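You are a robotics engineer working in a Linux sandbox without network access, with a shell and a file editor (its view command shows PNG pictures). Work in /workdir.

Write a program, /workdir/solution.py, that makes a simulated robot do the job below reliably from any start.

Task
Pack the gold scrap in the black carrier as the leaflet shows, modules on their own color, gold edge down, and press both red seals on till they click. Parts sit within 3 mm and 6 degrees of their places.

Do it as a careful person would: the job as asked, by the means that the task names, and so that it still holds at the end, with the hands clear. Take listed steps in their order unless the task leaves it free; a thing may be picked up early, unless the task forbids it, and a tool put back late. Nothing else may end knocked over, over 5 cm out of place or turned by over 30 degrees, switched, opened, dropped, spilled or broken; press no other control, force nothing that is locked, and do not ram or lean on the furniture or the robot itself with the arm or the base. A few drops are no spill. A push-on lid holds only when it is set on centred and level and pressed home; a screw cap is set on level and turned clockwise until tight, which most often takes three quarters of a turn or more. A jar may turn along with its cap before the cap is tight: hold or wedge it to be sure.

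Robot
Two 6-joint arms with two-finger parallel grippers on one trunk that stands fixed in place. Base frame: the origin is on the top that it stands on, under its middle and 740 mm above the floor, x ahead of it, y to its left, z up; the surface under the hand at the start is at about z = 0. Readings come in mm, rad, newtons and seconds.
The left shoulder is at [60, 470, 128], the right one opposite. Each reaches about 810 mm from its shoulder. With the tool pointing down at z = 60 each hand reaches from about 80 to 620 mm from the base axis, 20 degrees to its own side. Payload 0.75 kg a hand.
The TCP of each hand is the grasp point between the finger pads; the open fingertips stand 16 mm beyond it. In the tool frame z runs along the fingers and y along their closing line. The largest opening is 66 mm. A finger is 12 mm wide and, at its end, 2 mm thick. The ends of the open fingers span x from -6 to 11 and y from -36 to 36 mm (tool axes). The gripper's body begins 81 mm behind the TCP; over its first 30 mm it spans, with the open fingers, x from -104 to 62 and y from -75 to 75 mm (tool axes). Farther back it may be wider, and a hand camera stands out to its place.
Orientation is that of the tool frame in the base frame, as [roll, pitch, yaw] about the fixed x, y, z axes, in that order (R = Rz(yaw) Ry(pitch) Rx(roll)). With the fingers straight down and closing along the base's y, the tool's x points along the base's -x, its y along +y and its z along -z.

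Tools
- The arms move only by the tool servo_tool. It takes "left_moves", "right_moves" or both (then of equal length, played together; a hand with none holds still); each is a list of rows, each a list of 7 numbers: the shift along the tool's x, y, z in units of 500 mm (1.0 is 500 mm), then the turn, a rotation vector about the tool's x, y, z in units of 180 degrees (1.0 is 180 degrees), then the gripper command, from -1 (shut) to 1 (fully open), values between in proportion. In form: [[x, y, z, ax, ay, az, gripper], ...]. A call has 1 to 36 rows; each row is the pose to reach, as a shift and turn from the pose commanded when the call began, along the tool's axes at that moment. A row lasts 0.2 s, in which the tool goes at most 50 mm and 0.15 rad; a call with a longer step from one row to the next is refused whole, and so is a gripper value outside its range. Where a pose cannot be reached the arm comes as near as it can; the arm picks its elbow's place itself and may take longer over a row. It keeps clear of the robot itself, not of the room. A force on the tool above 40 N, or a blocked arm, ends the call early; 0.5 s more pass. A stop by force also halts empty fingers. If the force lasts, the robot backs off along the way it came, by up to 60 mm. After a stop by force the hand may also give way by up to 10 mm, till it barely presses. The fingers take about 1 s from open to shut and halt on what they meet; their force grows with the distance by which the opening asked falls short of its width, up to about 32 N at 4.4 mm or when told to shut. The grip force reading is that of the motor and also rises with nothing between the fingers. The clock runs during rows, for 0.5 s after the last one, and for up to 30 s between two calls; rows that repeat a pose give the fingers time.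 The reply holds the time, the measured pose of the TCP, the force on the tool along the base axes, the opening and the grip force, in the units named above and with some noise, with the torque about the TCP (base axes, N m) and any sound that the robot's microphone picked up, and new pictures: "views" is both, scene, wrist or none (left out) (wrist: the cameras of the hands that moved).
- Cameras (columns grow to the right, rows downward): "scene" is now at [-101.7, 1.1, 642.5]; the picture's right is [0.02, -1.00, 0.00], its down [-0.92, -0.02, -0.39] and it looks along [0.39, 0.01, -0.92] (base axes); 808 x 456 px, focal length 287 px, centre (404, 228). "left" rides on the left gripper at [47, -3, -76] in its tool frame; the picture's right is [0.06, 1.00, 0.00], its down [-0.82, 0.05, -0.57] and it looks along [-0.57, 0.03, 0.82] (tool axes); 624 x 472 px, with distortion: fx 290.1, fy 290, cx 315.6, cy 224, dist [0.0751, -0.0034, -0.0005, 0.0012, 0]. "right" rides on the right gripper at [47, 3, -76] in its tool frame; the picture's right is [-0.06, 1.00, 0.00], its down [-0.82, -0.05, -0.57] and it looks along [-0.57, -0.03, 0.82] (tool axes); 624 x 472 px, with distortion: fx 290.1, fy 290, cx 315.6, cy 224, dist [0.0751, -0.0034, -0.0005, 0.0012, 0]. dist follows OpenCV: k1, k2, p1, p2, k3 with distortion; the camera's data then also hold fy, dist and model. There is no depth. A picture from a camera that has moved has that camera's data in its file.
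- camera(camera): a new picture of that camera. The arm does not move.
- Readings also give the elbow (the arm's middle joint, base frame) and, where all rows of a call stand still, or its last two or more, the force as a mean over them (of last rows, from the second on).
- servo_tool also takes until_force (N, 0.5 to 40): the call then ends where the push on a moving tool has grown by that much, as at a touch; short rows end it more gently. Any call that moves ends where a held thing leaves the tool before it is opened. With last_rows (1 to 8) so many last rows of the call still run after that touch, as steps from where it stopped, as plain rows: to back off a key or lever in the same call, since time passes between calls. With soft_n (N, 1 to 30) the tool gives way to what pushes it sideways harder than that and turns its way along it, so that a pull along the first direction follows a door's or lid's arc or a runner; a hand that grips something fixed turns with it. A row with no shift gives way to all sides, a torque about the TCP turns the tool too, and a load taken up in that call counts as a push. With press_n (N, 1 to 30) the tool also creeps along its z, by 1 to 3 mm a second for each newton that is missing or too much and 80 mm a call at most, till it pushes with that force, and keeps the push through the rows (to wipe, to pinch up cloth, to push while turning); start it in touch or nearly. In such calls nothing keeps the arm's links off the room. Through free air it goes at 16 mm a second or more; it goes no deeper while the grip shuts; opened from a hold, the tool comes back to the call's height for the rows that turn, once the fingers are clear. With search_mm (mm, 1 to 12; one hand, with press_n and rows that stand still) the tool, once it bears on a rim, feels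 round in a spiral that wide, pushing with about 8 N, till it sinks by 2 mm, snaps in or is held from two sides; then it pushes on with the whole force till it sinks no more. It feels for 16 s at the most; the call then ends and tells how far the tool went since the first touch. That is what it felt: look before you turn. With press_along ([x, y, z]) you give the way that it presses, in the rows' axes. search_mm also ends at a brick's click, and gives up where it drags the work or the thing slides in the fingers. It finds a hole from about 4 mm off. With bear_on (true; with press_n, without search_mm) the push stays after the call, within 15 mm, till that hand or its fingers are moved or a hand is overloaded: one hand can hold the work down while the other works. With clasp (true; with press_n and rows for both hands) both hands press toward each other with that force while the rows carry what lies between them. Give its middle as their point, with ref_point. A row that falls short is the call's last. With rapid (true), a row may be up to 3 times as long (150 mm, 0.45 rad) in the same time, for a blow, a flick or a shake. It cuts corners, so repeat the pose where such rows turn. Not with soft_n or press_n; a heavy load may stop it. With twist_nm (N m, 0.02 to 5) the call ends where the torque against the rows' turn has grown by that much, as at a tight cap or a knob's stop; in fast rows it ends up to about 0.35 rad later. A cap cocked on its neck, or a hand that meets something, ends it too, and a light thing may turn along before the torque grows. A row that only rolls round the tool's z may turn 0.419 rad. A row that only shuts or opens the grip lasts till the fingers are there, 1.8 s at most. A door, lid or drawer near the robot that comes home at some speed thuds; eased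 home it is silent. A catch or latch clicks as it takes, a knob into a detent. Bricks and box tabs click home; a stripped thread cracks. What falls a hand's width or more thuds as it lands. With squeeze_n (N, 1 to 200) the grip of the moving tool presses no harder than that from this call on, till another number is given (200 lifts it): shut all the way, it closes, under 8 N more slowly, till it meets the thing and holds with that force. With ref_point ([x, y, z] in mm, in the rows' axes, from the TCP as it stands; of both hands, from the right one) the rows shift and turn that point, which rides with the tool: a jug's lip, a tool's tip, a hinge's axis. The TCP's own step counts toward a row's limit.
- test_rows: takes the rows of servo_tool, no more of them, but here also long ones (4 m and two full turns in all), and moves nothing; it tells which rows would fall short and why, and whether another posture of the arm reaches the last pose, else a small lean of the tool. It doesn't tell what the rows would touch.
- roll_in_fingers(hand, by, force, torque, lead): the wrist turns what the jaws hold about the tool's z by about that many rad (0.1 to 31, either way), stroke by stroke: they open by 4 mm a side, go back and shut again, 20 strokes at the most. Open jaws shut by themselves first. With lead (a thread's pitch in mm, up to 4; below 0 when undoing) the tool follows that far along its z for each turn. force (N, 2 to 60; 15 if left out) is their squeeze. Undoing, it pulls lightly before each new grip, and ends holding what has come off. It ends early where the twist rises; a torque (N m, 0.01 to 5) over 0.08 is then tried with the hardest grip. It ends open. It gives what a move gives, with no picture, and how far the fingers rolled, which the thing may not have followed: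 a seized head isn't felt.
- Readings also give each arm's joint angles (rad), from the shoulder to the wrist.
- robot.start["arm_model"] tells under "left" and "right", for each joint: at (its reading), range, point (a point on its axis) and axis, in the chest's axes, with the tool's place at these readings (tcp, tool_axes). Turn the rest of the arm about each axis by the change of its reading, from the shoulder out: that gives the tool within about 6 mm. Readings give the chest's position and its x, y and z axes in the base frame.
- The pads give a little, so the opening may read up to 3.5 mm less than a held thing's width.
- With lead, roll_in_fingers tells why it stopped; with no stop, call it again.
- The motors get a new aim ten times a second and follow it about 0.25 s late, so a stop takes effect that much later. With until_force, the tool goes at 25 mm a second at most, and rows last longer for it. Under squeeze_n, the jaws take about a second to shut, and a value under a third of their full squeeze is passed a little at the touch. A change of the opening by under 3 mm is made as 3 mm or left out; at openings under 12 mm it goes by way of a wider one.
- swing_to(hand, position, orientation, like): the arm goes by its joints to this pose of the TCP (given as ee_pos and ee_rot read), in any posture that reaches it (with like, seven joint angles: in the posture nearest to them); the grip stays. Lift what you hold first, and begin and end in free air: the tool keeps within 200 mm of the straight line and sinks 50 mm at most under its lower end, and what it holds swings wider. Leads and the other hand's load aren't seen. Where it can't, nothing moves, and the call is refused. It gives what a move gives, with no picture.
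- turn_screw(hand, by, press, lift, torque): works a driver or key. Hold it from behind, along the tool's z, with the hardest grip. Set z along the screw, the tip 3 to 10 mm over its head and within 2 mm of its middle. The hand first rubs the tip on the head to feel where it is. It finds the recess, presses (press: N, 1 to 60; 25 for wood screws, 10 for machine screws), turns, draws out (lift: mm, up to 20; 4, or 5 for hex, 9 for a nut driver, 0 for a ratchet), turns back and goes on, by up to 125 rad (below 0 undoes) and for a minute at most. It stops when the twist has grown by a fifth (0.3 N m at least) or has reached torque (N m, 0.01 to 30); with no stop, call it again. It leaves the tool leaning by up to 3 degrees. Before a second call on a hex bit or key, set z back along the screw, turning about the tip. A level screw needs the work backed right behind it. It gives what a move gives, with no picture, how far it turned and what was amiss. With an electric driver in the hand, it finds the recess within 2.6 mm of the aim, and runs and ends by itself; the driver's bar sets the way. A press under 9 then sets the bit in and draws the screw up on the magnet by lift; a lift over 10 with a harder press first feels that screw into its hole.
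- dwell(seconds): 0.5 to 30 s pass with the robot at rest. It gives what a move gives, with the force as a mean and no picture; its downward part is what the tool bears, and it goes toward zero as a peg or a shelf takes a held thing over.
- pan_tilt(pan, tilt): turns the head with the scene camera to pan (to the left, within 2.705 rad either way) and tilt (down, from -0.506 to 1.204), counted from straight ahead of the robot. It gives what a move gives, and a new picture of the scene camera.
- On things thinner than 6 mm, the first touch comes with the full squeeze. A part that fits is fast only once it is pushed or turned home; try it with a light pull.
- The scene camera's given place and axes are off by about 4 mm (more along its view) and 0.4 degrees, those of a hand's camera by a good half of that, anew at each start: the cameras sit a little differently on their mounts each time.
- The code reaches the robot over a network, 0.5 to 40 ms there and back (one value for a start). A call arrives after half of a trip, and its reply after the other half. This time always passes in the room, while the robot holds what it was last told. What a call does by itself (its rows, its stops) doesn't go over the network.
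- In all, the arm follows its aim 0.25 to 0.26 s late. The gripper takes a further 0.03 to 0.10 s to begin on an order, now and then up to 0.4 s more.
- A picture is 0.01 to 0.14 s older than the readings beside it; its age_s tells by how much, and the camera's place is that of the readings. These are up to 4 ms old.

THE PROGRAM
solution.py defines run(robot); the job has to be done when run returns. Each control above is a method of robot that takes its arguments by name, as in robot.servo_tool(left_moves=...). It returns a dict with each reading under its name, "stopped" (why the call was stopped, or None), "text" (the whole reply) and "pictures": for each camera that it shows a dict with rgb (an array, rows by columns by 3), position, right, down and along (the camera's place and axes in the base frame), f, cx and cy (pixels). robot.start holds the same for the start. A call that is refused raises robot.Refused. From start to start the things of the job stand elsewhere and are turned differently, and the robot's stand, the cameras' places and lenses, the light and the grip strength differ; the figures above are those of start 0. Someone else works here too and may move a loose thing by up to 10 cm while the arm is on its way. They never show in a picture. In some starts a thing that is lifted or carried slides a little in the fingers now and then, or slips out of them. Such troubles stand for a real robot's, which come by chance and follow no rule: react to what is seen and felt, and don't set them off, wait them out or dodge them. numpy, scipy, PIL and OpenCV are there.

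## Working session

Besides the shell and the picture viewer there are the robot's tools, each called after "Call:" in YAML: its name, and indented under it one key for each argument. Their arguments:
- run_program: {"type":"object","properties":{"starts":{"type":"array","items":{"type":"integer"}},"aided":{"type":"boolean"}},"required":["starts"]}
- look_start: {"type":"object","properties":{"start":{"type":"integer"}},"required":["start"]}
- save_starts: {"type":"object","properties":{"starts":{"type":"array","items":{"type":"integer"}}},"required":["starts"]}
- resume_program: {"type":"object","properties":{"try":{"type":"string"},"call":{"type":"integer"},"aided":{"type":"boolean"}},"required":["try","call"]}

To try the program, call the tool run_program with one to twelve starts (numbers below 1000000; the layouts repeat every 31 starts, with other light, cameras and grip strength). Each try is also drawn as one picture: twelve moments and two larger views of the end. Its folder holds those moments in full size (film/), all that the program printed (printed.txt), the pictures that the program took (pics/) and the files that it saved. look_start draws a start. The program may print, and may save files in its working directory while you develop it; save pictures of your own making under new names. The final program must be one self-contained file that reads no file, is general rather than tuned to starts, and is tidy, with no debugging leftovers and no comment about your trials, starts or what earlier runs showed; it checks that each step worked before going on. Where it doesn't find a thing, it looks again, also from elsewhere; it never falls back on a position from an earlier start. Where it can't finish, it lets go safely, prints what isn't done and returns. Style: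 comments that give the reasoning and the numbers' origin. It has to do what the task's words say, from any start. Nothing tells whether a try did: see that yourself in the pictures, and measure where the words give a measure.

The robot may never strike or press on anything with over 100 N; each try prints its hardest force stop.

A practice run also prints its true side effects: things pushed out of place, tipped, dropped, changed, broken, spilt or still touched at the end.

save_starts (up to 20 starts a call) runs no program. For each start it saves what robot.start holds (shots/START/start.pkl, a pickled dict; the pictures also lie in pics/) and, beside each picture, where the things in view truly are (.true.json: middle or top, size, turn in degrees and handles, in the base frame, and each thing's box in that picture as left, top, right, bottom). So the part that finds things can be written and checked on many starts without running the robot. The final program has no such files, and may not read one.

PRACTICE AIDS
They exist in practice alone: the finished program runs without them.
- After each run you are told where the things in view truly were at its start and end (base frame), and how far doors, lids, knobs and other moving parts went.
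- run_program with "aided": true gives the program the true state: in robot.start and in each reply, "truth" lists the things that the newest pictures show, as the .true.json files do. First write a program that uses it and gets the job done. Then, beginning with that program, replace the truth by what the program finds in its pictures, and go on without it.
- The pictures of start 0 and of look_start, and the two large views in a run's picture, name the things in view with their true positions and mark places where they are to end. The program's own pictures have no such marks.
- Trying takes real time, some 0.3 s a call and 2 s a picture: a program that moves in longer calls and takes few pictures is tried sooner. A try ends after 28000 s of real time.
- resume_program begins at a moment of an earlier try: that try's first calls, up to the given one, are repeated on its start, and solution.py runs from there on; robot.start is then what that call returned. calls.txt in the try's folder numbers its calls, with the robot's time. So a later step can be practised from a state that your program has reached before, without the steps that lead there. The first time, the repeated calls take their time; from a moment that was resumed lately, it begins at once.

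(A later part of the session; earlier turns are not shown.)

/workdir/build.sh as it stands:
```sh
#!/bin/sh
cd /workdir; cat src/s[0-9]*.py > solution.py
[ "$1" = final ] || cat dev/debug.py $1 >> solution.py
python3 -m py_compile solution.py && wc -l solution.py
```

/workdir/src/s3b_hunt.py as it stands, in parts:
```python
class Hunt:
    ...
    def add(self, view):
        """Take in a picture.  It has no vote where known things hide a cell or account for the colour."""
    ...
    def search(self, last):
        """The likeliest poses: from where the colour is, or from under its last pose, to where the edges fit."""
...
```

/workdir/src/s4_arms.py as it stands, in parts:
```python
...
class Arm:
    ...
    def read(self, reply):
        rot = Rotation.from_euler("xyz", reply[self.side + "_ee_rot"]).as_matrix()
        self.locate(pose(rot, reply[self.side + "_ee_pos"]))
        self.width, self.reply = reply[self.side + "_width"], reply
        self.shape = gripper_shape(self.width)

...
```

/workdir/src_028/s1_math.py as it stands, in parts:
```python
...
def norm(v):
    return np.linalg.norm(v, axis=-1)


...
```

```bash
cd /workdir && cat src/s3_vision.py
```

```text
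# ----------------------------------------------------------------------------
# Estimation
# ----------------------------------------------------------------------------
# Standard deviations of a pose: x, y, z, then turns about x, y, z.
RESTING = np.array([6, 6, 0.2, 0.001, 0.001, 0.08])     # on a level support, place roughly known
LEVEL = np.array([8, 8, 8, 0.005, 0.005, 0.08])         # the same at an unknown height
ASKEW = np.array([2, 2, 2, 0.1, 0.1, 0.1])              # found by a search in several pictures
PUSHED = np.array([6, 6, 0, 0, 0, 0.08])                # added when a thing may have been moved
FIXED = np.full(6, 1e-4)
CHANCE = 0.3        # so much of a wrong outline meets edges by chance; what is hidden counts as much


class Filter:
    """One Gaussian over all unknowns, which come in blocks of six."""

    def __init__(self, like=None):
        self.x, self.P = (like.x.copy(), like.P.copy()) if like else (np.zeros(0), np.zeros((0, 0)))

    def add(self, sigma):
        block = np.arange(6) + len(self.x)
        self.x, self.P = np.pad(self.x, (0, 6)), np.pad(self.P, (0, 6))
        self.loosen(block, sigma)
        return block

    def loosen(self, block, sigma):
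        """Add doubt: six deviations, or rows that each give one direction."""
        rows = np.diag(sigma) if np.ndim(sigma) == 1 else sigma
        self.P[np.ix_(block, block)] += rows.T @ rows

    def forget(self, block, sigma, keep=0.0):
        self.x[block] *= keep
        self.P[block] *= keep
        self.P[:, block] *= keep
        self.loosen(block, np.multiply(sigma, np.sqrt(1 - keep ** 2)))

    def accept(self, fit):
        prior = self.P[np.ix_(fit.active, fit.active)]
        gain = np.linalg.solve(prior, self.P[fit.active]).T
        self.x = self.x + gain @ (fit.x - self.x)[fit.active]
        self.P = self.P - gain @ (prior - fit.covariance) @ gain.T
        self.P = (self.P + self.P.T) / 2


class Thing:
    """Something with a shape, on the table or riding on a parent (an arm or the carrier)."""

    def __init__(self, kalman, kind, T, sigma=RESTING, parent=None):
        self.kalman, self.kind, self.shape = kalman, kind, SHAPES[kind]
        self.block = kalman.add(sigma)
        self.base, self.parent = T, parent
        self.packed = self.lost = False
        self.shunned = []       # (arm, tool pose) of the attempts to take it that have failed

    def put(self, T, sigma, parent=None):
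        self.base, self.parent = T, parent
        self.kalman.forget(self.block, sigma)

    def local(self, x=None):
        return nudged(self.base, (self.kalman.x if x is None else x)[self.block])

    def world(self, x=None):
        return self.local(x) if self.parent is None else self.parent.world(x) @ self.local(x)

    def centre(self, x=None):
        return apply(self.world(x), self.shape.boxes[0, :3])

    def unknowns(self):
        return self.block if self.parent is None else np.r_[self.block, self.parent.unknowns()]


def twins(thing, others):
    """Those of the others that could be taken for the thing by their colour."""
    return [t for t in others if t.shape.colour == thing.shape.colour]


def bodies(things):
    return [(t.world(), t.shape.boxes[0]) for t in things]


def hidden(points, eye, boxes, grow):
    """Which points have one of the boxes between them and the eye."""
    ray = eye - points
    ray[abs(ray) < 1e-9] = 1e-9
    half = boxes[:, 3:] + grow
    a = (boxes[:, :3] - half - points[:, None]) / ray[:, None]
    b = (boxes[:, :3] + half - points[:, None]) / ray[:, None]
    enter, leave = np.minimum(a, b).max(2), np.maximum(a, b).min(2)
    return ((enter < leave) & (leave * norm(ray)[:, None] > 3) & (enter < 1)).any(1)


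def camera_pose(picture):
    axes = np.array([picture["right"], picture["down"], picture["along"]]).T
    return pose(Rotation.from_matrix(axes).as_matrix(), picture["position"])


class View:
    """A picture, the camera's pose as a function of the unknowns, and the hands that may be in the way."""

    def __init__(self, picture, placed, unknowns, hands=()):
        self.hands = list(hands)
        self.rgb = picture["rgb"].astype(np.float32)
        self.focal = np.array([picture["f"], picture.get("fy", picture["f"])])
        self.centre = np.array([picture["cx"], picture["cy"]])
        self.dist = picture.get("dist", np.zeros(5))
        self.world, self.unknowns = placed, unknowns
        self.free = np.ones(self.rgb.shape[:2], np.uint8)

    def project(self, points):
        xy = points[..., :2] / np.maximum(points[..., 2:], 1)
        x, y = xy[..., 0], xy[..., 1]
        k1, k2, p1, p2 = self.dist[:4]
        r = np.minimum(x * x + y * y, 6)
        skew = np.stack([2 * p1 * x * y + p2 * (r + 2 * x * x), p1 * (r + 2 * y * y) + 2 * p2 * x * y], -1)
        return (xy * (1 + k1 * r + k2 * r * r)[..., None] + skew) * self.focal + self.centre

    def sample(self, image, uv, border=cv2.BORDER_REPLICATE):
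        count = uv.size // 2        # laid out in rows of 512, since remap limits a table's sides
        table = np.resize(np.clip(uv, -1e4, 1e4).astype(np.float32), (count // 512 + 1, 512, 2))
        values = cv2.remap(image, table, None, cv2.INTER_LINEAR, borderMode=border)
        return values.reshape(-1, *image.shape[2:])[:count].reshape(uv.shape[:-1] + image.shape[2:])

    @functools.lru_cache(12)
    def logs(self, blur):
        return np.log(cv2.GaussianBlur(self.rgb, (0, 0), blur) + 8)

    def mask_fingers(self, mount, width):
        for side in (-1, 1):
            outline = np.vstack([np.linspace(a, b, 12) for a, b in zip(FINGER, FINGER[1:])])
            outline = np.vstack([[27, 60, -44], [27, 14, -44], outline])
            uv = self.project(apply(inv(mount), (outline + (0, width / 2, 0)) * (1, side, 1)))
            far = self.centre[0] + side * 700
            polygon = np.vstack([[far, uv[0, 1]], uv, [uv[-1, 0], 700], [far, 700]])
            cv2.fillPoly(self.free, [np.round(polygon).astype(np.int32)], 0)
        self.free = cv2.erode(self.free, np.ones((7, 7), np.uint8))

    def without(self, placed_boxes):
        """A copy in which these boxes are masked like the fingers."""
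        view = copy.copy(self)
        view.free = self.free.copy()
        for T, box in placed_boxes:
            corners = apply(inv(self.world()) @ T, box[:3] + (box[3:] + 1) * CUBE)
            if corners[:, 2].min() > 20:
                cv2.fillConvexPoly(view.free, cv2.convexHull(np.round(self.project(corners)).astype(np.int32)), 0)
        return view

    def outline(self, shape, X, others=(), masked=True):
        """The edge samples that should show at pose X in the camera's frame; pixels; outward normals."""
        rows = shape.samples
        eye = inv(X)[:3, 3]
        back = eye - rows[:, :3]
        rows = rows[((rows[:, 6:9] * back).sum(1) > 0) != ((rows[:, 9:12] * back).sum(1) > 0)]
        points = apply(X, rows[:, :3])
        uv = self.project(points)
        size = np.array(self.free.shape[::-1])
        keep = (points[:, 2] > 20) & (uv > 3).all(1) & (uv < size - 4).all(1)
        if masked:
            pixel = np.clip(np.round(uv).astype(int), 0, size - 1)
            keep &= self.free[pixel[:, 1], pixel[:, 0]] > 0
        if keep.any() and len(shape.boxes):
            keep[keep] = ~hidden(rows[keep, :3], eye, shape.boxes, -0.4)
        for Y, boxes in others:
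            if keep.any():
                keep[keep] = ~hidden(apply(inv(Y), points[keep]), inv(Y)[:3, 3], boxes, 0.6)
        rows, uv = rows[keep], uv[keep]
        along = unit(self.project(apply(X, rows[:, :3] + 0.05 * rows[:, 3:6])) - uv)
        normal = np.c_[along[:, 1], -along[:, 0]]
        out = self.project(apply(X, rows[:, :3] + 0.05 * rows[:, 12:15])) - uv
        return rows, uv, normal * np.sign((out * normal).sum(1))[:, None]

    def edges(self, uv, normal, tint, reach):
        """How far along each normal the tint falls most, in pixels, and by how much it falls."""
        steps = np.arange(-reach - 4, reach + 4.1, 0.5)
        line = uv[:, None] + steps[:, None] * normal[:, None]
        along = np.c_[-normal[:, 1], normal[:, 0]][:, None]
        profile = sum(self.sample(self.rgb, line + d * along) for d in (-1.3, 0, 1.3)) / 3
        smooth = gaussian_filter1d(profile, 1.5, axis=1)
        level = (np.log(smooth + 8) * tint[:, None]).sum(2)
        fall = np.minimum(level[:, 5:-11] - level[:, 11:-5], 1.0) * (1 - 0.3 * (steps[8:-8] / reach) ** 2)
        i, k = np.arange(len(uv)), fall.argmax(1) + 8
        # The logarithm would pull a blurred edge to its darker side, so the fine place comes
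        # from the plain colour difference between the two sides.
        contrast = smooth[i, k - 4] - smooth[i, k + 4]
        slope = -(gaussian_filter1d(profile, 1.6, axis=1, order=1) * contrast[:, None]).sum(2)
        near = k[:, None] + np.arange(-3, 4)
        k = near[i, slope[i[:, None], near].argmax(1)]
        a, b, c = slope[i, k - 1], slope[i, k], slope[i, k + 1]
        fine = np.clip(0.5 * (a - c) / np.minimum(a - 2 * b + c, -1e-6), -1, 1)
        return steps[k] + 0.5 * fine, fall.max(1) * ((b >= a) & (b >= c))

    def table_colour(self):
        logs, valid, _ = self.from_above(TABLE_MIDDLE, 400, 8)
        logs = logs[valid] if valid.sum() > 50 else np.log(self.rgb[::8, ::8] + 8).reshape(-1, 3)
        colours = np.c_[logs[:, 0] - logs[:, 1], logs[:, 2] - logs[:, 1], logs.mean(1)]
        colours = colours[colours[:, 2] >= np.median(colours[:, 2])]    # the table is bright,
        colours = colours[colours[:, 1] <= np.median(colours[:, 1])]    # and yellower than paper or the lid
        return np.median(colours, 0)

    def likeness(self, logs, colour, spread):
        """From 0 to 1: how much these log colours are like the given one."""
        colours = np.stack([logs[..., 0] - logs[..., 1], logs[..., 2] - logs[..., 1], logs.mean(2)], -1)
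        return np.exp(-0.5 * (((colours - self.table_colour() - colour) / spread) ** 2).sum(2))

    def from_above(self, middle, radius, cell):
        """The picture laid out on the level plane through middle: log colours, validity, points."""
        span = np.arange(-int(radius / cell), int(radius / cell) + 1) * cell
        grid = middle + np.stack([*np.meshgrid(span, span), np.zeros((len(span),) * 2)], -1)
        points = apply(inv(self.world()), grid)
        uv = self.project(points)
        blur = 0.5 * cell * self.focal[0] / norm(middle - self.world()[:3, 3])
        colours = self.sample(cv2.GaussianBlur(self.rgb, (0, 0), max(blur, 0.5)), uv)
        valid = (self.sample(self.free, uv, cv2.BORDER_CONSTANT) > 0) & (points[..., 2] > 20)
        return np.log(colours + 8), valid, grid


class Fit:
    """The unknowns that best explain a thing's edges in a picture, given what was known before."""

    def __init__(self, kalman, view, thing, around, guess=None):
        self.view, self.thing, self.x = view, thing, kalman.x.copy()
        self.active = np.unique(np.r_[view.unknowns, thing.unknowns()])
        self.prior_x, self.covariance = kalman.x[self.active], kalman.P[np.ix_(self.active, self.active)]
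        self.prior = np.linalg.inv(self.covariance)
        self.hits = self.share = self.evidence = self.expected = self.surprise = 0
        shape = thing.shape
        if thing.kind == "lid" and any(norm((t.centre() - thing.centre())[:2]) < 100
                                       for t in around if t.kind == "carrier"):
            shape = SHAPES["lid over carrier"]
        if guess is not None:
            self.solve(*view.outline(shape, inv(view.world()) @ guess), 1000)
        # From a guess or from a wide search, edges are sought ever closer (in pixels).
        for reach in (None, 4, 3, 2, 2) if guess is None else (10, 7, 5, 4, 3, 2, 2):
            others = [(inv(view.world(self.x)) @ t.world(self.x), t.shape.boxes)
                      for t in around + view.hands if t is not thing]
            rows, uv, normal = view.outline(shape, self.relative(self.x), others, thing.kind != "fingers")
            self.expected = len(rows)
            if len(rows) < 6:
                return
            if reach is None:
                every = len(rows) // 130 + 1
                self.search(rows[::every], uv[::every], normal[::every], self.unclaimed(around))
                continue
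            offset, fall = view.edges(uv, normal, rows[:, 15:18], reach)
            clear = fall > 0.06             # about three times the grain of a dim picture
            miss = self.solve(rows[clear], (uv + offset[:, None] * normal)[clear], normal[clear], reach)
        hit = abs(miss) < 0.9
        self.hits = int(hit.sum())
        self.share = self.hits / (self.expected + 3)    # a mere scrap of outline counts less
        line = rows[:, 18].astype(int)                  # in the evidence, short and long lines weigh alike
        self.evidence = (np.minimum(fall, 0.3) / 0.3 / np.bincount(line)[line])[clear][hit].sum()
        self.evidence -= CHANCE * len(set(line))
        moved = self.x[self.active] - self.prior_x
        self.surprise = np.sqrt(moved @ self.prior @ moved)

    def unclaimed(self, around):
        """Where the picture's edges may be this thing's: not on the fingers, nor on the next module's rim."""
        free = self.view.free | (self.thing.kind == "fingers")
        for other in around:
            if other is not self.thing and other.kind in MODULES and self.thing.kind in MODULES:
                rim = np.linspace((-MODULE_HALF, 0, MODULE_HEIGHT), (MODULE_HALF, 0, MODULE_HEIGHT), 12)
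                rim = apply(inv(self.view.world(self.x)) @ other.world(self.x), rim)
                cv2.polylines(free, [np.round(self.view.project(rim[rim[:, 2] > 20])).astype(np.int32)], False, 0, 7)
        return free

    def search(self, rows, uv, normal, free):
        """Try poses all over the filter's doubt, breed from those that lie on edges, and keep the best."""
        chain, X = self.chain(), self.relative(self.x)
        doubt = chain @ self.covariance @ chain.T
        root = np.linalg.cholesky(doubt + 1e-14 * np.eye(6))
        pixels = self.misses(rows, uv, normal)[1] @ root        # how far one deviation moves each sample
        if norm(pixels).max() < 1:
            return
        line = rows[:, 18].astype(int)
        weight = np.bincount(line)[line] ** -0.5
        points, random = rows[:, :3] @ X[:3, :3].T, np.random.default_rng(0)
        tries = np.vstack([np.zeros(6), 1.4 * random.normal(size=(1500, 6))])
        for blur in (2.4, 1.6, 1.0, 0.7):
            d = tries @ root.T
            turned = np.einsum("nij,kj->nki", Rotation.from_rotvec(d[:, 3:]).as_matrix(), points)
            at = self.view.project(turned + (X[:3, 3] + d[:, :3])[:, None])
            logs, step = self.view.logs(blur), 1.5 * blur * normal
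            fall = ((self.view.sample(logs, at - step) - self.view.sample(logs, at + step)) * rows[:, 15:18]).sum(2)
            merit = (np.clip(fall / 0.3, 0, 1) - CHANCE) * self.view.sample(free, at, cv2.BORDER_CONSTANT)
            # Three deviations from the expected pose must be paid for with a tenth of the outline.
            score = merit @ weight / weight.sum() - (tries ** 2).sum(1) / 90
            best = tries[np.argsort(-score)[:20]]
            spread = np.linalg.cholesky(np.linalg.inv(4 * np.eye(6) + pixels.T @ pixels / len(rows) / (blur / 2) ** 2))
            tries = np.vstack([best, np.repeat(best, 25, 0) + random.normal(size=(500, 6)) @ spread.T])
        self.x[self.active] += self.covariance @ chain.T @ np.linalg.solve(doubt, root @ best[0])

    def relative(self, x):
        return inv(self.view.world(x)) @ self.thing.world(x)

    def chain(self):
        """How the thing's pose before the camera changes with each unknown."""
        X = self.relative(self.x)
        return np.array([gap(self.relative(self.x + d), X) for d in np.eye(len(self.x))[self.active] * 1e-5]).T * 1e5

    def misses(self, rows, uv, normal):
        """How far the model's edges lie beyond the found ones, and how that changes with the pose."""
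        X = self.relative(self.x)
        points = apply(X, rows[:, :3])
        miss = ((self.view.project(points) - uv) * normal).sum(1)
        by_point = np.stack([((self.view.project(points + d) - uv) * normal).sum(1) - miss
                             for d in np.eye(3) * 1e-3], 1) * 1e3
        return miss, np.c_[by_point, np.cross(points - X[:3, 3], by_point)]

    def solve(self, rows, uv, normal, reach):
        chain = self.chain()
        line = rows[:, 18].astype(int)
        # Grain is 0.3 px a sample; light and blur shift a whole line by some 0.25 px.
        variance = 0.3 ** 2 + 0.25 ** 2 * np.bincount(line, minlength=1)[line]
        for tighter in (1, 2, 3, 4):
            miss, jacobian = self.misses(rows, uv, normal)
            jacobian = jacobian @ chain
            weight = 1 / (1 + (miss * tighter / (1.5 * reach)) ** 2) ** 2 / variance
            self.covariance = np.linalg.inv(self.prior + jacobian.T @ (jacobian * weight[:, None]))
            self.x[self.active] -= self.covariance @ (self.prior @ (self.x[self.active] - self.prior_x)
                                                      + jacobian.T @ (weight * miss))
        return miss


def seeds(view, shape, height, around):
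    """Where, on the level plane at this height, the shape's colour is densest; the best first."""
    cell = 2.0
    logs, valid, grid = view.from_above(TABLE_MIDDLE + height * UP, TABLE_Y, cell)
    valid &= (grid[..., 0] > TABLE_X[0]) & (grid[..., 0] < TABLE_X[1]) & (abs(grid[..., 1]) < TABLE_Y)
    size = max(3, int(shape.blob / cell))
    density = cv2.GaussianBlur(view.likeness(logs, shape.colour, shape.spread) * valid, (0, 0), size / 3.5)
    peaks = (density == maximum_filter(density, size // 2 + 1)) & (density > 0.08)
    points = grid[peaks][np.argsort(-density[peaks])]
    eye = view.world()[:3, 3]
    for thing in around:
        back = inv(thing.world())
        points = points[~hidden(apply(back, points), apply(back, eye), thing.shape.boxes, -1.0)]
    return points


def match(view, shape, seed, turns, radius):
    """Slide the shape's outline, in each of these orientations, round a seed: best (score, pose)."""
    camera = view.world()
    eye = camera[:3, 3]
    cell = max(norm(seed - eye) / view.focal[0], shape.extent / 120, radius / 60)
    reach = int(radius / cell)
    logs, valid, _ = view.from_above(seed, radius + 1.7 * shape.extent + 8 * cell, cell)
    middle, levels, best = len(valid) // 2, {}, (0.0, shift(*seed) @ turns[0] @ shift(*-shape.anchor))

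    def window(image, at):
        return image[at[1] - reach:at[1] + reach + 1, at[0] - reach:at[0] + reach + 1]

    def lay(points):
        return (eye + (points - eye) * ((seed[2] - eye[2]) / (points[:, 2] - eye[2]))[:, None] - seed)[:, :2] / cell

    for rotation in turns:
        T = shift(*seed) @ rotation @ shift(*-shape.anchor)
        rows, _, _ = view.outline(shape, inv(camera) @ T, masked=False)
        rows = rows[::len(rows) // 120 + 1]
        at = lay(apply(T, rows[:, :3]))
        along = unit(lay(apply(T, rows[:, :3] + 0.05 * rows[:, 3:6])) - at)
        normal = np.c_[along[:, 1], -along[:, 0]]
        normal *= np.sign(((lay(apply(T, rows[:, :3] + 0.05 * rows[:, 12:15])) - at) * normal).sum(1))[:, None]
        ends = np.round(np.stack([at - 1.1 * normal, at + 1.8 * normal], 1)).astype(int) + middle
        score = np.zeros((2 * reach + 1,) * 2, np.float32)
        for (inner, outer), tint in zip(np.clip(ends, reach, 2 * middle - reach), rows[:, 15:18]):
            key = tint.tobytes()
            if key not in levels:
                levels[key] = np.where(valid, logs @ tint.astype(np.float32), np.nan) / shape.contrast
            fall = window(levels[key], inner) - window(levels[key], outer)
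            score += np.fmin(np.fmax(fall, 0), 1)           # what the fingers hide counts nothing
        row, column = np.unravel_index(score.argmax(), score.shape)
        if score.max() / (len(rows) + 3) > best[0]:
            best = (score.max() / (len(rows) + 3), shift((column - reach) * cell, (row - reach) * cell) @ T)
    return best


def align(view, shape, T, radius, span):
    """The best match within radius of pose T and span degrees about the upright: coarse, then fine."""
    step = min(15.0, 500 / shape.extent)                    # turns the outline's ends by about 9 mm
    for _ in range(2):
        angles = np.arange(-(span // step), span // step + 1) * step * DEG
        turns = [turn(2, a) @ pose(T[:3, :3]) for a in angles]
        score, T = match(view, shape, apply(T, shape.anchor), turns, radius)
        radius, span, step = 8 + 0.2 * radius, min(span, step), step / 3
    return score, T
```

```bash
cd /workdir && python3 - <<'E'
import re,glob,numpy as np
for d in sorted(glob.glob('runs/02[048]*')+glob.glob('runs/032*')):
    last={};out=[];taken=set()
    try: L=open(d+'/log.txt').read().split('\n')
    except: continue
    for l in L:
        m=re.search(r'^ *([\d.]+).*(ok|FAIL|FOUND) +(\D+\d) .*?\[(.*?)\].*ERR \[(.*?)\]',l)
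        if not m: continue
        n=m[3]
        if 'nudge' in l: taken.add(n)
        if n in taken: continue
        e=np.array(m[5].split(),float)[:2]
        if np.linalg.norm(e)>14 and m[2]=='FAIL' : out.append(f"{m[1]} {n} FAIL {e.round(0)}")
        p=np.array(m[4].split(),float)[:2]-e
        if n in last and np.linalg.norm(p-last[n])>14 and m[2]!='FAIL': out.append(f"{m[1]} {n} {(p-last[n]).round(0)}")
        last[n]=p
    if out: print(d[5:],out[:4])
E
```

```text
020_start22 ['785.7 bar0 FAIL [-22. -78.]']
020_start26 ['85.1 green module2 [ -7. 106.]', '900.1 seal1 FAIL [ 46. -33.]']
024_start49 ['94.7 small chip? v3 [-14. 127.]', '430.0 blue module0 [-20.   1.]', '740.9 lid0 FAIL [-46.  31.]']
024_start63 ['100.0 small chip? v3 [   6. -128.]']
024_start65 ['95.5 small chip? v3 [  -3. -138.]']
024_start67 ['102.0 small chip? v3 [   0. -129.]', '173.6 carrier0 FAIL [-93.  10.]', '173.6 carrier0 FAIL [-93.  10.]']
024_start68 ['112.8 small chip? v3 [   9. -131.]']
024_start70 ['107.2 small chip? v3 [   6. -138.]']
024_start71 ['114.5 small chip? v3 [ -3. 130.]']
024_start73 ['117.2 small chip? v3 [  7. 130.]']
024_start74 ['100.2 small chip? v3 [   2. -123.]']
024_start75 ['117.6 small chip? v3 [ -4. 135.]']
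024_start78 ['117.1 small chip? v3 [ -9. 133.]']
028_start100 ['99.1 small chip? v3 [  7. 156.]']
028_start101 ['108.1 small chip? v3 [   6. -138.]']
028_start102 ['109.6 small chip? v3 [ -3. 130.]']
028_start103 ['101.2 small chip? v3 [   0. -135.]']
028_start104 ['112.5 small chip? v3 [  7. 130.]']
028_start105 ['118.3 small chip? v3 [ -2. 123.]']
028_start106 ['111.7 small chip? v3 [ -4. 135.]']
028_start107 ['96.8 small chip? v3 [  -1. -125.]']
028_start109 ['111.6 small chip? v3 [ -9. 133.]']
028_start110 ['91.2 small chip? v3 [   8. -138.]']
028_start111 ['93.0 small chip? v3 [-14. 127.]']
028_start77 ['115.9 small chip? v3 [  0. 135.]']
032_start112 ['107.9 small chip? v3 [   4. -131.]']
032_start113 ['101.3 small chip? v3 [  2. 150.]']
032_start114 ['165.5 small chip? v3 [  13. -126.]']
032_start115 ['109.0 small chip? v3 [   4. -139.]']
032_start116 ['125.3 small chip? v3 [ -5. 134.]']
032_start117 ['98.5 small chip? v3 [  0. 135.]']
032_start118 ['95.7 small chip? v3 [ 15. 120.]']
032_start119 ['109.0 small chip? v3 [   3. -136.]']
032_start120 ['99.0 small chip? v3 [ -11. -133.]']
032_start121 ['126.3 small chip? v3 [  0. 135.]']
032_start122 ['106.8 small chip? v3 [ -9. 128.]']
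032_start123 ['104.7 small chip? v3 [   6. -133.]']
```

```bash
cd /workdir && cat src/s3b_hunt.py src/s6_plan.py; sed -n 66,104p src/s5_cell.py
```

```text
class Hunt:
    """The search, in several pictures at once, for a thing that may have fallen and may lie anyhow."""
    CELL, SIZE = 4.0, np.array([71, 71, 24])        # a grid over 28 x 28 x 9 cm

    def __init__(self, thing, others, middle, fallen):
        self.thing, self.shape, self.others, self.views = thing, thing.shape, others, []
        self.twins = twins(thing, others)
        # The least height of its upright axis.  An untouched chip may lean on its block, but only a fall
        # turns a thing over, and a module cannot come to rest on its top edge.
        after_fall = -0.7 if thing.kind in MODULES else -1.1
        self.least_upright = 0.8 if thing.kind == "lid" else after_fall if fallen else 0.5
        self.corner = np.r_[middle[:2] - self.CELL * (self.SIZE[:2] // 2), max(0, middle[2] - 25)]
        self.cells = self.corner + self.CELL * np.indices(self.SIZE).reshape(3, -1).T
        self.colour = np.zeros(len(self.cells))     # for each cell, the pictures' votes that the thing is there
        self.random = np.random.default_rng(0)
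        self.rows = self.shape.samples[::len(self.shape.samples) // 300 + 1]
        self.aspects = unit(self.random.normal(size=(200, 3)))      # from each, the body hides some of its edges
        self.exposed = ~np.array([hidden(self.rows[:, :3], 1e3 * way, self.shape.boxes, -0.4) for way in self.aspects])

    def cell(self, points):
        index = np.clip(np.round((points - self.corner) / self.CELL).astype(int), 0, self.SIZE - 1)
        return index @ (self.SIZE[1] * self.SIZE[2], self.SIZE[2], 1)

    def add(self, view):
        """Take in a picture.  It has no vote where known things hide a cell or account for the colour."""
        eye, seen = view.world()[:3, 3], np.ones(len(self.cells), bool)
        for other in self.others:
            back = inv(other.world())
            seen &= ~in_parts(lambda cells: hidden(cells, apply(back, eye), other.shape.boxes, -0.5),
                              apply(back, self.cells), 2000)
        stripes = [(t.world(), np.array([SLOT_X[1 + 3 * MODULES.index(self.thing.kind)], 0, FLOOR, 27, 51, 0]))
                   for t in self.others if t.kind == "carrier" and self.thing.kind in MODULES]
        unclaimed = view.without(bodies(self.twins) + stripes).free
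        likeness = [view.likeness(view.logs(0.7), colour, self.shape.spread) for colour in self.shape.core_colours]
        likeness = cv2.GaussianBlur(np.max(likeness, 0), (0, 0), 2)
        uv = view.project(apply(inv(view.world()), self.cells))
        self.colour += seen * view.sample((np.minimum(2 * likeness, 1) - 0.4) * unclaimed, uv, cv2.BORDER_CONSTANT)
        self.views.append((view, seen))

    def densest(self):
        """The place, low over the table, with the most of the thing's colour; None if there is hardly any."""
        votes = gaussian_filter(np.maximum(self.colour, 0).reshape(self.SIZE), 1.5).ravel()
        votes *= self.cells[:, 2] < self.corner[2] + 30
        return self.cells[votes.argmax()] if votes.max() > 0.2 * len(self.views) else None

    def colour_merit(self, poses):
        return self.colour[self.cell(apply_each(poses, self.shape.core))].mean(1) / len(self.views)

    def gold_merit(self, poses):
        """A module's outline is the same upside down: how much more golden its contacts are than its top."""
        total = np.zeros(len(poses))
        for view, _ in self.views if self.thing.kind in MODULES else ():
            low, high = (view.project(apply_each(inv(view.world()) @ poses, np.linspace((-55, 0, z), (55, 0, z), 6)))
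                         for z in (3, MODULE_HEIGHT - 3))
            excess = (view.sample(view.logs(0.7), low) - view.sample(view.logs(0.7), high)) @ GOLD
            total += np.clip(excess / 0.4, -1, 1).mean(1)
        return total / len(self.views)

    def edge_merit(self, poses, blur):
        """How much of the outline, in each of these poses, lies on edges in the pictures."""
        rows, total = self.rows, np.zeros(len(poses))
        line = rows[:, 18].astype(int)
        weight = np.bincount(line)[line] ** -0.5
        for view, seen in self.views:
            back, logs = inv(view.world()), view.logs(blur)
            eyes = np.einsum("nji,nj->ni", poses[:, :3, :3], view.world()[:3, 3] - poses[:, :3, 3])
            first, second = (eyes @ rows[:, i:i + 3].T > (rows[:, :3] * rows[:, i:i + 3]).sum(1) for i in (6, 9))
            n, k = ((first != second) & self.exposed[(eyes @ self.aspects.T).argmax(1)]).nonzero()
            points, along, out = (np.einsum("nij,nj->ni", poses[n, :3, :3], rows[k, i:i + 3]) for i in (0, 3, 12))
            points += poses[n, :3, 3]
            uv = view.project(apply(back, points))
            along, out = (view.project(apply(back, points + 0.05 * d)) - uv for d in (along, out))
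            normal = unit(np.c_[along[:, 1], -along[:, 0]])
            step = 1.5 * blur * normal * np.sign((out * normal).sum(1))[:, None]
            fall = ((view.sample(logs, uv - step) - view.sample(logs, uv + step)) * rows[k, 15:18]).sum(1)
            shows = seen[self.cell(points)] * view.sample(view.free, uv, cv2.BORDER_CONSTANT)
            total += np.bincount(n, (np.clip(fall / 0.3, 0, 1) - CHANCE) * shows * weight[k], len(poses))
        return total / len(self.views)

    def possible(self, poses):
        """Whether these poses keep the thing above the table and out of its twins."""
        box = self.shape.boxes[0]
        lowest = apply_each(poses, box[:3] + box[3:] * CUBE)[..., 2].min(1)
        allowed = (lowest > -5) & (poses[:, 2, 2] > self.least_upright)
        for twin in self.twins:
            core = apply_each(inv(twin.world()) @ poses, self.shape.core)
            allowed &= (abs(core - box[:3]) < box[3:] + 2).all(2).mean(1) < 0.3
        return allowed

    def mutated(self, poses, sigma, leaps=0.0):
        """Shifted and turned by about sigma mm; a share of them leap to where they look much alike."""
        count, random = len(poses), self.random
        box = self.shape.boxes[int(self.thing.kind == "lid")]       # the lid turns about its handle
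        lever = np.sqrt((box[3:] ** 2).sum() - box[3:] ** 2)
        d = sigma * random.normal(size=(count, 6)) * (random.random((count, 6)) < 0.6) / np.r_[1, 1, 1, lever]
        leap = random.random(count) < leaps
        d[leap, 0] += PITCH * random.integers(-1, 2, leap.sum()) * (self.thing.kind in MODULES)
        d[leap, 3] += np.pi * random.choice([0, 0, 1, 1, 0.5, -0.5, 0.2, -0.2], leap.sum())
        return poses @ turned_about(Rotation.from_rotvec(d[:, 3:]), box[:3], box[:3] + d[:, :3])

    def evolve(self, poses, merit, sigma, children, keep, leaps=0.0):
        """Each pose gives way to its best mutation; the best of these are kept, but no two alike."""
        brood = np.concatenate([poses] + [self.mutated(poses, sigma, leaps) for _ in range(children)])
        scores = in_parts(lambda P: np.where(self.possible(P), merit(P), -np.inf), brood, 500).reshape(children + 1, -1)
        poses = brood.reshape(children + 1, -1, 4, 4)[scores.argmax(0), np.arange(len(poses))]
        order = np.argsort(-scores.max(0))[:np.isfinite(scores.max(0)).sum()]
        marks = apply_each(poses[order], [(0, 0, 0), (0, 0, 20), (self.shape.extent * (self.shape.period > 90), 0, 0)])
        return poses[order[np.sort(np.unique(np.round(marks / 7), axis=0, return_index=True)[1])[:keep]]]

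    def search(self, last):
        """The likeliest poses: from where the colour is, or from under its last pose, to where the edges fit."""
        count, random, core = 100000, self.random, self.shape.core
        odds = np.maximum(self.colour, 0.01) ** 4
        poses = turned_about(Rotation.random(count, random), core[random.integers(0, len(core), count)],
                             self.cells[random.choice(len(odds), count, p=odds / odds.sum())])
        for sigma, children, keep in ((0, 0, 5000), (6, 12, 2500), (3, 12, 1200)):
            poses = self.evolve(poses, self.colour_merit, sigma, children, keep)
        below = np.array([raised(flattened(last), height) for height in np.linspace(0, 40, 1500)])
        poses = np.concatenate([poses, self.mutated(below, 7)])
        # Ever sharper pictures, smaller steps and fewer survivors.
        for blur, sigma, children, keep in ((3, 4, 6, 600), (3, 3, 12, 300), (2.2, 2.5, 20, 150),
                                            (1.6, 2, 30, 80), (1.6, 1.4, 40, 40), (1.1, 1, 60, 20),
                                            (1.1, 0.6, 80, 10), (0.8, 0.4, 100, 4)):
            poses = self.evolve(poses, lambda P: self.edge_merit(P, blur) + 4 * self.colour_merit(P)
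                                + 3 * self.gold_merit(P), sigma, children, keep, 0.3)
        return poses

    def refined(self, kalman, T, doubt):
        """(evidence, share of its outline that is found, pose, filter) of a fit to all the pictures."""
        trial, fits = Filter(kalman), []
        trial.forget(self.thing.block, doubt)
        self.thing.base, self.thing.parent = T, None
        for view, _ in self.views:
            fits.append(Fit(trial, view, self.thing, self.others))
            trial.accept(fits[-1])
        share = sum(fit.hits for fit in fits) / (sum(fit.expected for fit in fits) + 30)
        T = self.thing.local(trial.x)
        evidence = np.mean([fit.evidence - fit.surprise / 10 for fit in fits]) + 2 * self.gold_merit(T[None])[0]
        return evidence, share, T, trial

    def settled(self, T):
        """A pose that is level, or on the table, as far as the cameras can tell is made exactly so; its doubt."""
        if self.thing.kind == "bar" and T[2, 2] < 0:        # it is the same upside down
            T = T @ shift(z=BAR_HEIGHT) @ turn(0, np.pi)
        if self.shape.period == 1:      # a round one: any side of it may be called the lowest
            T = T @ turn(2, np.arctan2(T[2, 1], T[2, 0]))
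        box, axis = self.shape.boxes[0], abs(T[2, :3]).argmax()
        upward = T[:3, axis] * np.sign(T[2, axis])
        level = turned_about(Rotation.from_rotvec([np.cross(upward, UP)]), *[apply(T, box[:3])] * 2)[0] @ T
        corners = box[:3] + box[3:] * CUBE
        if abs(apply(level, corners) - apply(T, corners))[:, 2].max() > 2:
            return T, ASKEW
        lowest = apply(level, self.shape.surface())[:, 2].min()
        if lowest < 2.5:
            return raised(level, -lowest), np.minimum(ASKEW, RESTING)
        return level, np.minimum(ASKEW, LEVEL)

    def conclude(self, kalman, last):
        """Place the thing where the pictures agree on it; whether they do."""
        evidence, share, T, _ = max((self.refined(kalman, T, ASKEW) for T in self.search(last)), key=lambda r: r[0])
        if share + evidence / 10 < 0.63:        # a wrong pose finds up to half of its outline, on faint edges
            self.thing.put(last, ASKEW)
            return False
        trial = self.refined(kalman, *self.settled(T))[3]
        kalman.x, kalman.P = trial.x, trial.P
        return True


# ----------------------------------------------------------------------------
# Choosing arms and grasps
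# ----------------------------------------------------------------------------
HOVER = 60.0                        # this far above a grasp or a seat, a load clears the carrier's posts
LEANS = np.arange(-50, 51, 10) * DEG       # the steepest serve only to turn a fallen thing over


class Grasp:
    """A pinch: the tool's pose in the thing's frame, and the opening before and after."""

    def __init__(self, tips, facing, lean, width, opening, cost=0.0, places=True):
        # Leaning lowers one corner of the 10 mm wide tips, so they are raised by as much.
        self.T = shift(*tips) @ facing @ shift(z=-5 * abs(np.sin(lean))) @ turn(1, lean) @ shift(*-TIP)
        self.width, self.opening, self.cost = width, opening, cost + (lean / (25 * DEG)) ** 2
        self.places = places and abs(lean) < 45 * DEG       # whether the thing can be seated from this grasp
        self.on_rim = width < 5     # a module then shows its own hand's camera too little to be tracked


def side_grasps(places_x, depths, height):
    """For a long thing that has fallen on its side: across its height, to be passed to the other hand."""
    return [Grasp((x, side * depth, height / 2), turn(0, side * np.pi / 2) @ turn(2, half) @ DOWN, lean,
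                  height, height + play, depths[0] - depth + 12 - play, places=False)
            for x, depth, side, half, lean, play
            in itertools.product(places_x, depths, (-1, 1), (0, np.pi), LEANS[1::2], (12, 7))]


@functools.lru_cache(None)
def grasps(kind):
    quarters, over = [turn(2, k * np.pi / 2) @ DOWN for k in range(4)], turn(0, np.pi)
    if kind in MODULES:
        # On the bare strip under the top edge, and off the middle: there the fingers miss the
        # posts, and the camera can see the near end.  Neighbours stand 20 mm apart.
        return [Grasp((x, 0, MODULE_HEIGHT - 11), facing, lean, 3.0, 16, (abs(x) - 32) / 30, x * facing[0, 0] > 0)
                for x, facing, lean in itertools.product((-54, -44, -32, 32, 44, 54), quarters[::2], LEANS[1:-1])
                ] + side_grasps((-55, -30, 0, 30, 55), (3, 1, -1), MODULE_HEIGHT)
    if kind in CHIP_HALF:           # as deep as whatever the chip lies on allows; from below if it is upside down
        width = 2 * CHIP_HALF[kind]
        return [Grasp((0, 0, z), side @ facing, lean, width, width + play, cost + 11 - play, side is EYE)
                for z, side, cost in ((1.2, EYE, 0), (3.5, EYE, 3.5), (6.5, over, 0))
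                for facing, lean, play in itertools.product(quarters, LEANS, (11, 6))]
    if kind == "seal":
        return [Grasp((0, 0, z), side @ turn(2, k * np.pi / 8) @ DOWN, lean, 2 * SEAL_RADIUS, 32, 0, side is EYE)
                for z, side in ((7.5, EYE), (9.5, over)) for k in range(16) for lean in LEANS]
    if kind == "bar":               # it is the same upside down
        return ([Grasp((x, 0, 4), facing, lean, 15.8, 34, abs(x) / 8) for x in (0, -40, 40) for facing in quarters[::2]
                 for lean in LEANS] + side_grasps((-50, 50), (4,), BAR_HEIGHT))
    return [Grasp((0, 0, LID_TOP + 3), facing, lean, 18, 34) for facing in quarters[::2] for lean in LEANS]


def turned_copies(kind, T):
    """All the poses in which a thing looks the same as in T."""
    count = min(16, 360 // SHAPES[kind].period)
    return [T @ turn(2, 2 * np.pi * k / count) for k in range(count)]


def reach_cost(arm, T):
    return max(strain(arm.joints(T)), strain(arm.joints(raised(T, HOVER))))


def cheapest(options, extra, patience=20000):
    """The best of (cost, ...) options once a slow extra cost is added; None if all are infinite."""
    best = (np.inf, None)
    for option in sorted(options, key=lambda option: option[0])[:patience]:
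        if option[0] >= best[0]:
            break
        cost = option[0] + extra(*option[1:])
        if cost < best[0]:
            best = (cost, *option[1:])
    return best if best[0] < np.inf else None


class Planner:
    """Ways to bring one thing from where it is to one of its goals."""

    def __init__(self, cell, thing):
        self.cell, self.thing, self.grasps = cell, thing, grasps(thing.kind)
        self.obstacles, self.surface = cell.obstacles(without=[thing]), thing.shape.surface(20)
        self.holds = [(0, arm, arm.grasp) for arm in cell.arms if arm.held is thing] or self.stances(thing.world())

    def crowding(self, arm, T, grasp):
        """What it costs that the hand comes close to other things as it holds the thing in pose T.

        The models err on the safe side, so a slight overlap is a last resort rather than ruled out.
        """
        q = arm.joints(T @ grasp.T)
        wide, shut = (self.obstacles.clearance(arm.balls(q, gripper_balls(w))) for w in (grasp.opening, grasp.width))
        overlap = max(0.3 - wide, -shut)
        return np.inf if overlap > 3 else 3 * max(0, 1 - wide / 6) ** 2 + (overlap > 0) * (25 + 5 * overlap)

    def distrust(self, arm, T):
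        """What has failed is apt to fail again, and so is anything within some 40 mm and 35 degrees of it."""
        return sum(5 * np.exp(-((gap(T, P) / np.repeat([40, 0.6], 3)) ** 2).sum())
                   for other, P in self.thing.shunned if other is arm)

    def stances(self, T):
        """(cost, arm, grasp) for each way to get at the thing in pose T, from no more than 60 degrees aside."""
        options = [(reach_cost(arm, T @ g.T) + g.cost + 0.3 * arm.parked, arm, g)
                   for g in self.grasps if (T @ g.T)[2, 2] < -0.5 for arm in self.cell.arms]
        options = [(cost + self.crowding(arm, T, g) + self.distrust(arm, T @ g.T), arm, g)
                   for cost, arm, g in options if cost < np.inf]
        return [option for option in options if option[0] < np.inf]

    def direct(self, holds, goals):
        """(cost, arm, grasp, goal): the arm that picks the thing up also sets it down."""
        options = [(cost + reach_cost(arm, goal @ g.T), arm, g, goal)
                   for cost, arm, g in holds if g.places for goal in goals]
        return cheapest(options, lambda arm, g, goal: self.crowding(arm, goal, g))

    def free_spots(self, apart):
        """Places on the table, so far apart, with room round the thing; those easiest for both arms first."""
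        outline = self.thing.shape.surface(10)
        outline = np.c_[outline[:, :2], np.full(len(outline), 30), np.full(len(outline), 28)]
        low = outline - (0, 0, 27, 28)
        spots = [shift(x, y) @ turn(2, a) for x in range(100, 460, 20) for y in range(-500, 501, 20)
                 for a in (0, np.pi / 2)]
        spots = [T for T in spots if self.obstacles.clearance(moved_balls(T, outline)) > 0
                 and self.obstacles.clearance(moved_balls(T, low * (1.5, 1.5, 1, 1))) > 2]
        chosen = []
        for T in sorted(spots, key=lambda T: max(norm(T[:3, 3] - arm.shoulder) for arm in self.cell.arms)):
            if all(norm(T[:3, 3] - P[:3, 3]) > apart or T[0, 0] != P[0, 0] and self.thing.shape.period > 90
                   for P in chosen):
                chosen.append(T)
        return chosen

    def relay(self, goals):
        """(cost, arm, grasp, spot): set it down on a free spot from which either arm can go on."""
        options = []
        for spot in self.free_spots(25)[:30]:
            first = self.direct(self.holds, turned_copies(self.thing.kind, spot))
            second = first and self.direct(self.stances(spot), goals)
            if second:
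                options.append((first[0] + second[0], *first[1:]))
            if len(options) == 6:
                break
        return min(options, key=lambda option: option[0], default=None)

    def laid(self, grasp, lean):
        """(cost, pose) of the thing on the table under a tool that leans so: upright and low is best."""
        middle = self.thing.shape.boxes[0, :3]
        T = pose((DOWN @ turn(1, lean) @ inv(grasp.T))[:3, :3])
        T = shift(*-apply(T, middle)) @ T
        T = raised(T, -apply(T, self.surface)[:, 2].min())
        return 20 * np.arccos(np.clip(T[2, 2], -1, 1)) + apply(T, middle)[2] / 3, T

    def resting(self):
        """(cost, arm, grasp, pose): onto a free spot, so that leaning the tool now and next time sets it upright."""
        # A long thing must lie along its spot; the others may face any way.
        headings = np.arange(0, 360, 180 if self.thing.shape.period > 90 else 30) * DEG
        spots = [spot @ turn(2, heading) for spot in self.free_spots(70)[:12] for heading in headings]

        @functools.lru_cache(None)
        def promise(grasp):
            return min(self.laid(grasp, lean)[0] for lean in LEANS)

        def placings(cost, arm, grasp, T):
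            options = [(cost + reach_cost(arm, spot @ T @ grasp.T), arm, grasp, spot @ T) for spot in spots]
            options = [(cost + self.crowding(arm, P, grasp), arm, grasp, P) for cost, *_, P in options if cost < np.inf]
            return [option for option in options if option[0] < np.inf]

        def onward(_arm, _grasp, T):
            return min((cost + promise(g) for cost, _, g in self.stances(T)), default=200)

        ways = [(cost + extra, arm, grasp, T) for cost, arm, grasp in self.holds
                for extra, T in (self.laid(grasp, lean) for lean in LEANS)]
        ways = (placings(*way) for way in sorted(ways, key=lambda way: way[0])[:200])
        options = sum(itertools.islice(filter(None, ways), 4), [])
        sample = np.random.default_rng(0).permutation(len(options))[:60]       # looking ahead is slow
        return cheapest([options[i] for i in sample], onward)

    def handover(self, goals):
        """(cost, giver, grasp, meeting pose, taker's grasp): pass the thing from hand to hand."""
        takes = [take for goal in goals for take in self.stances(goal) if take[2].places]
        # A taker that does not reach the goal can at least pass it back into a good grasp.
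        takes += [(15 + g.cost, arm, g) for arm in self.cell.arms for g in self.grasps if g.places]

        @functools.lru_cache(None)
        def hand(grasp):
            return moved_balls(grasp.T, gripper_balls(grasp.opening))

        options = [(a + b, giver, give, take) for a, giver, give in sorted(self.holds, key=lambda hold: hold[0])[:80]
                   for b, taker, take in takes if taker is not giver and ball_clearance(hand(give), hand(take)) >= 14]
        best = cheapest(options, lambda *option: (self.meeting(*option) or [np.inf])[0], 500)
        return best and (*best[:3], self.meeting(*best[1:])[1], best[3])

    @functools.lru_cache(None)
    def meeting(self, giver, give, take):
        """(cost, pose of the thing) at which both hands can hold it at ease, low over the table."""
        taker, options = self.cell.other(giver), []
        up = -unit(give.T[:3, 2] + take.T[:3, 2])
        level = pose(Rotation.align_vectors([[0, 0, 1]], [up])[0].as_matrix())
        for x, y, heading in itertools.product((190, 250, 310), (-60, 0, 60), np.arange(0, 360, 20) * DEG):
            T = shift(x, y, 85) @ turn(2, heading) @ level
            postures = giver.joints(raised(T @ give.T, 30)), taker.joints(raised(T @ take.T, 50))
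            options.append((sum(map(strain, postures)), T))

        def extra(T):
            a, b = (arm.balls(arm.joints(T @ g.T), gripper_balls(g.opening))
                    for arm, g in ((giver, give), (taker, take)))
            return 0 if min(ball_clearance(a, b), self.obstacles.clearance(np.vstack([a, b]))) >= 14 else np.inf
        return cheapest(options, extra)


        def clearance(q):
            return obstacles.clearance(arm.balls(q, gripper))

        # Things may have been moved since they were seen, so a long way is at least as high as any of them.
        levels = (0 if norm(gap(T, start)[:3]) < 80 else 125, 170, 240)
        fold, stretch = np.array([0, -0.3, 0.2, 0, 0.1, 0]), np.array([0, 0.4, -0.7, 0, 0.3, 0])
        random, best = np.random.default_rng(0), (-np.inf, None)
        detours = list(itertools.product(levels, [0.5], (0 * fold, fold, stretch, 2 * fold, 2 * stretch)))
        detours += [(random.choice(levels), random.uniform(0, 1, 6), size * random.normal(size=6))
                    for size in np.linspace(0.1, 0.6, 250)]     # each joint moves early or late, and swerves
        for level, share, swerve in detours:
            a, b = (np.clip(arm.joints(raised(P, max(0, level - P[2, 3]))), JOINT_MIN, JOINT_MAX) for P in (start, T))
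            path = [arm.q, a, np.clip(a + share * (b - a) + swerve, JOINT_MIN, JOINT_MAX), b, goal]
            if forward(arm.shoulder, path[2])[2, 3] < level - 40:
                continue
            steps = np.vstack([np.linspace(p, q, int(abs(q - p).max() / 0.03) + 2) for p, q in zip(path, path[1:])])
            # Near either end the way need only be as free as that end is.
            ends = [(q, clearance(q)) for q in (arm.q, goal)] + [(q, max(3, clearance(q))) for q in (a, b)]
            need = np.minimum(18, np.min([free - 2 + 80 * norm(steps - q) for q, free in ends], 0))
            spare = np.inf
            for i in random.permutation(len(steps)):
                spare = min(spare, clearance(steps[i]) - need[i])
                if spare <= best[0]:
                    break
            if spare > best[0]:
                best = (spare, [q for p, q in zip(path, path[1:]) if norm(q - p) > 1e-3])
            if spare >= 0:
                break
        return best

    def travel(self, arm, T, yielding=False):
        other = self.other(arm)
        spare, path = self.way(arm, T)
        if spare < 0 and not (yielding or other.parked or other.held and other.world()[2, 3] < 150):
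            with contextlib.suppress(Trouble):
                self.park(other, yielding=True)
            spare, path = self.way(arm, T)
        if spare < -12:
            raise Trouble(f"the {arm.side} arm has no free way")
```

```bash
cd /workdir && ./build.sh final && awk 'length>120{print FNR": long"} /[ \t]+$/{print FNR": trailing"} /^$/{n++; if(n>2) print FNR": blank"; next} {n=0}' solution.py; grep -n -i -E "truth|debug|open\(|pickle|start [0-9]|trial(s)? show|earlier run|TODO" solution.py; python3 - <<'E'
import ast,re,collections
src=open('/workdir/solution.py').read(); t=ast.parse(src)
words=collections.Counter(re.findall(r'[A-Za-z_]\w*',src))
names=set()
for n in ast.walk(t):
    if isinstance(n,(ast.FunctionDef,ast.ClassDef)): names.add(n.name)
    elif isinstance(n,ast.Name) and isinstance(n.ctx,ast.Store): names.add(n.id)
    elif isinstance(n,ast.Attribute) and isinstance(n.ctx,ast.Store): names.add(n.attr)
    elif isinstance(n,ast.arg): names.add(n.arg)
print([n for n in names if words[n]<2])
E
tail -c 300 solution.py | cat -A | tail -4
```

```text
2230 solution.py
['_grasp', '_arm']
        packer.finish()$
        print("Not done: " + ", ".join(kind for kind, _ in packer.steps) if packer.steps else "Packed and sealed.")$
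$
$
```

View /workdir/runs/032_start118/film.png

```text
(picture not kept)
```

```bash
cd /workdir && python3 - <<'E'
p='/workdir/src/s7_job.py'; s=open(p).read().rstrip('\n')+'\n'; open(p,'w').write(s)
E
rm -rf src_032; cp -r src src_032; ./build.sh; grep -l -E "slipped|not where" runs/01[78]*/printed.txt runs/02[014]*/printed.txt | tr '\n' ' '; df -h /workdir | tail -1
```

```text
2330 solution.py
runs/017_start1/printed.txt runs/017_start25/printed.txt runs/017_start7/printed.txt runs/017_start8/printed.txt runs/018_start13/printed.txt runs/018_start25/printed.txt runs/018_start4/printed.txt runs/018_start8/printed.txt runs/020_start14/printed.txt runs/020_start19/printed.txt runs/020_start22/printed.txt runs/020_start24/printed.txt runs/020_start26/printed.txt runs/020_start27/printed.txt runs/021_start28/printed.txt runs/024_start49/printed.txt runs/024_start67/printed.txt /dev/vda        252G   24G   58G  30% /
```

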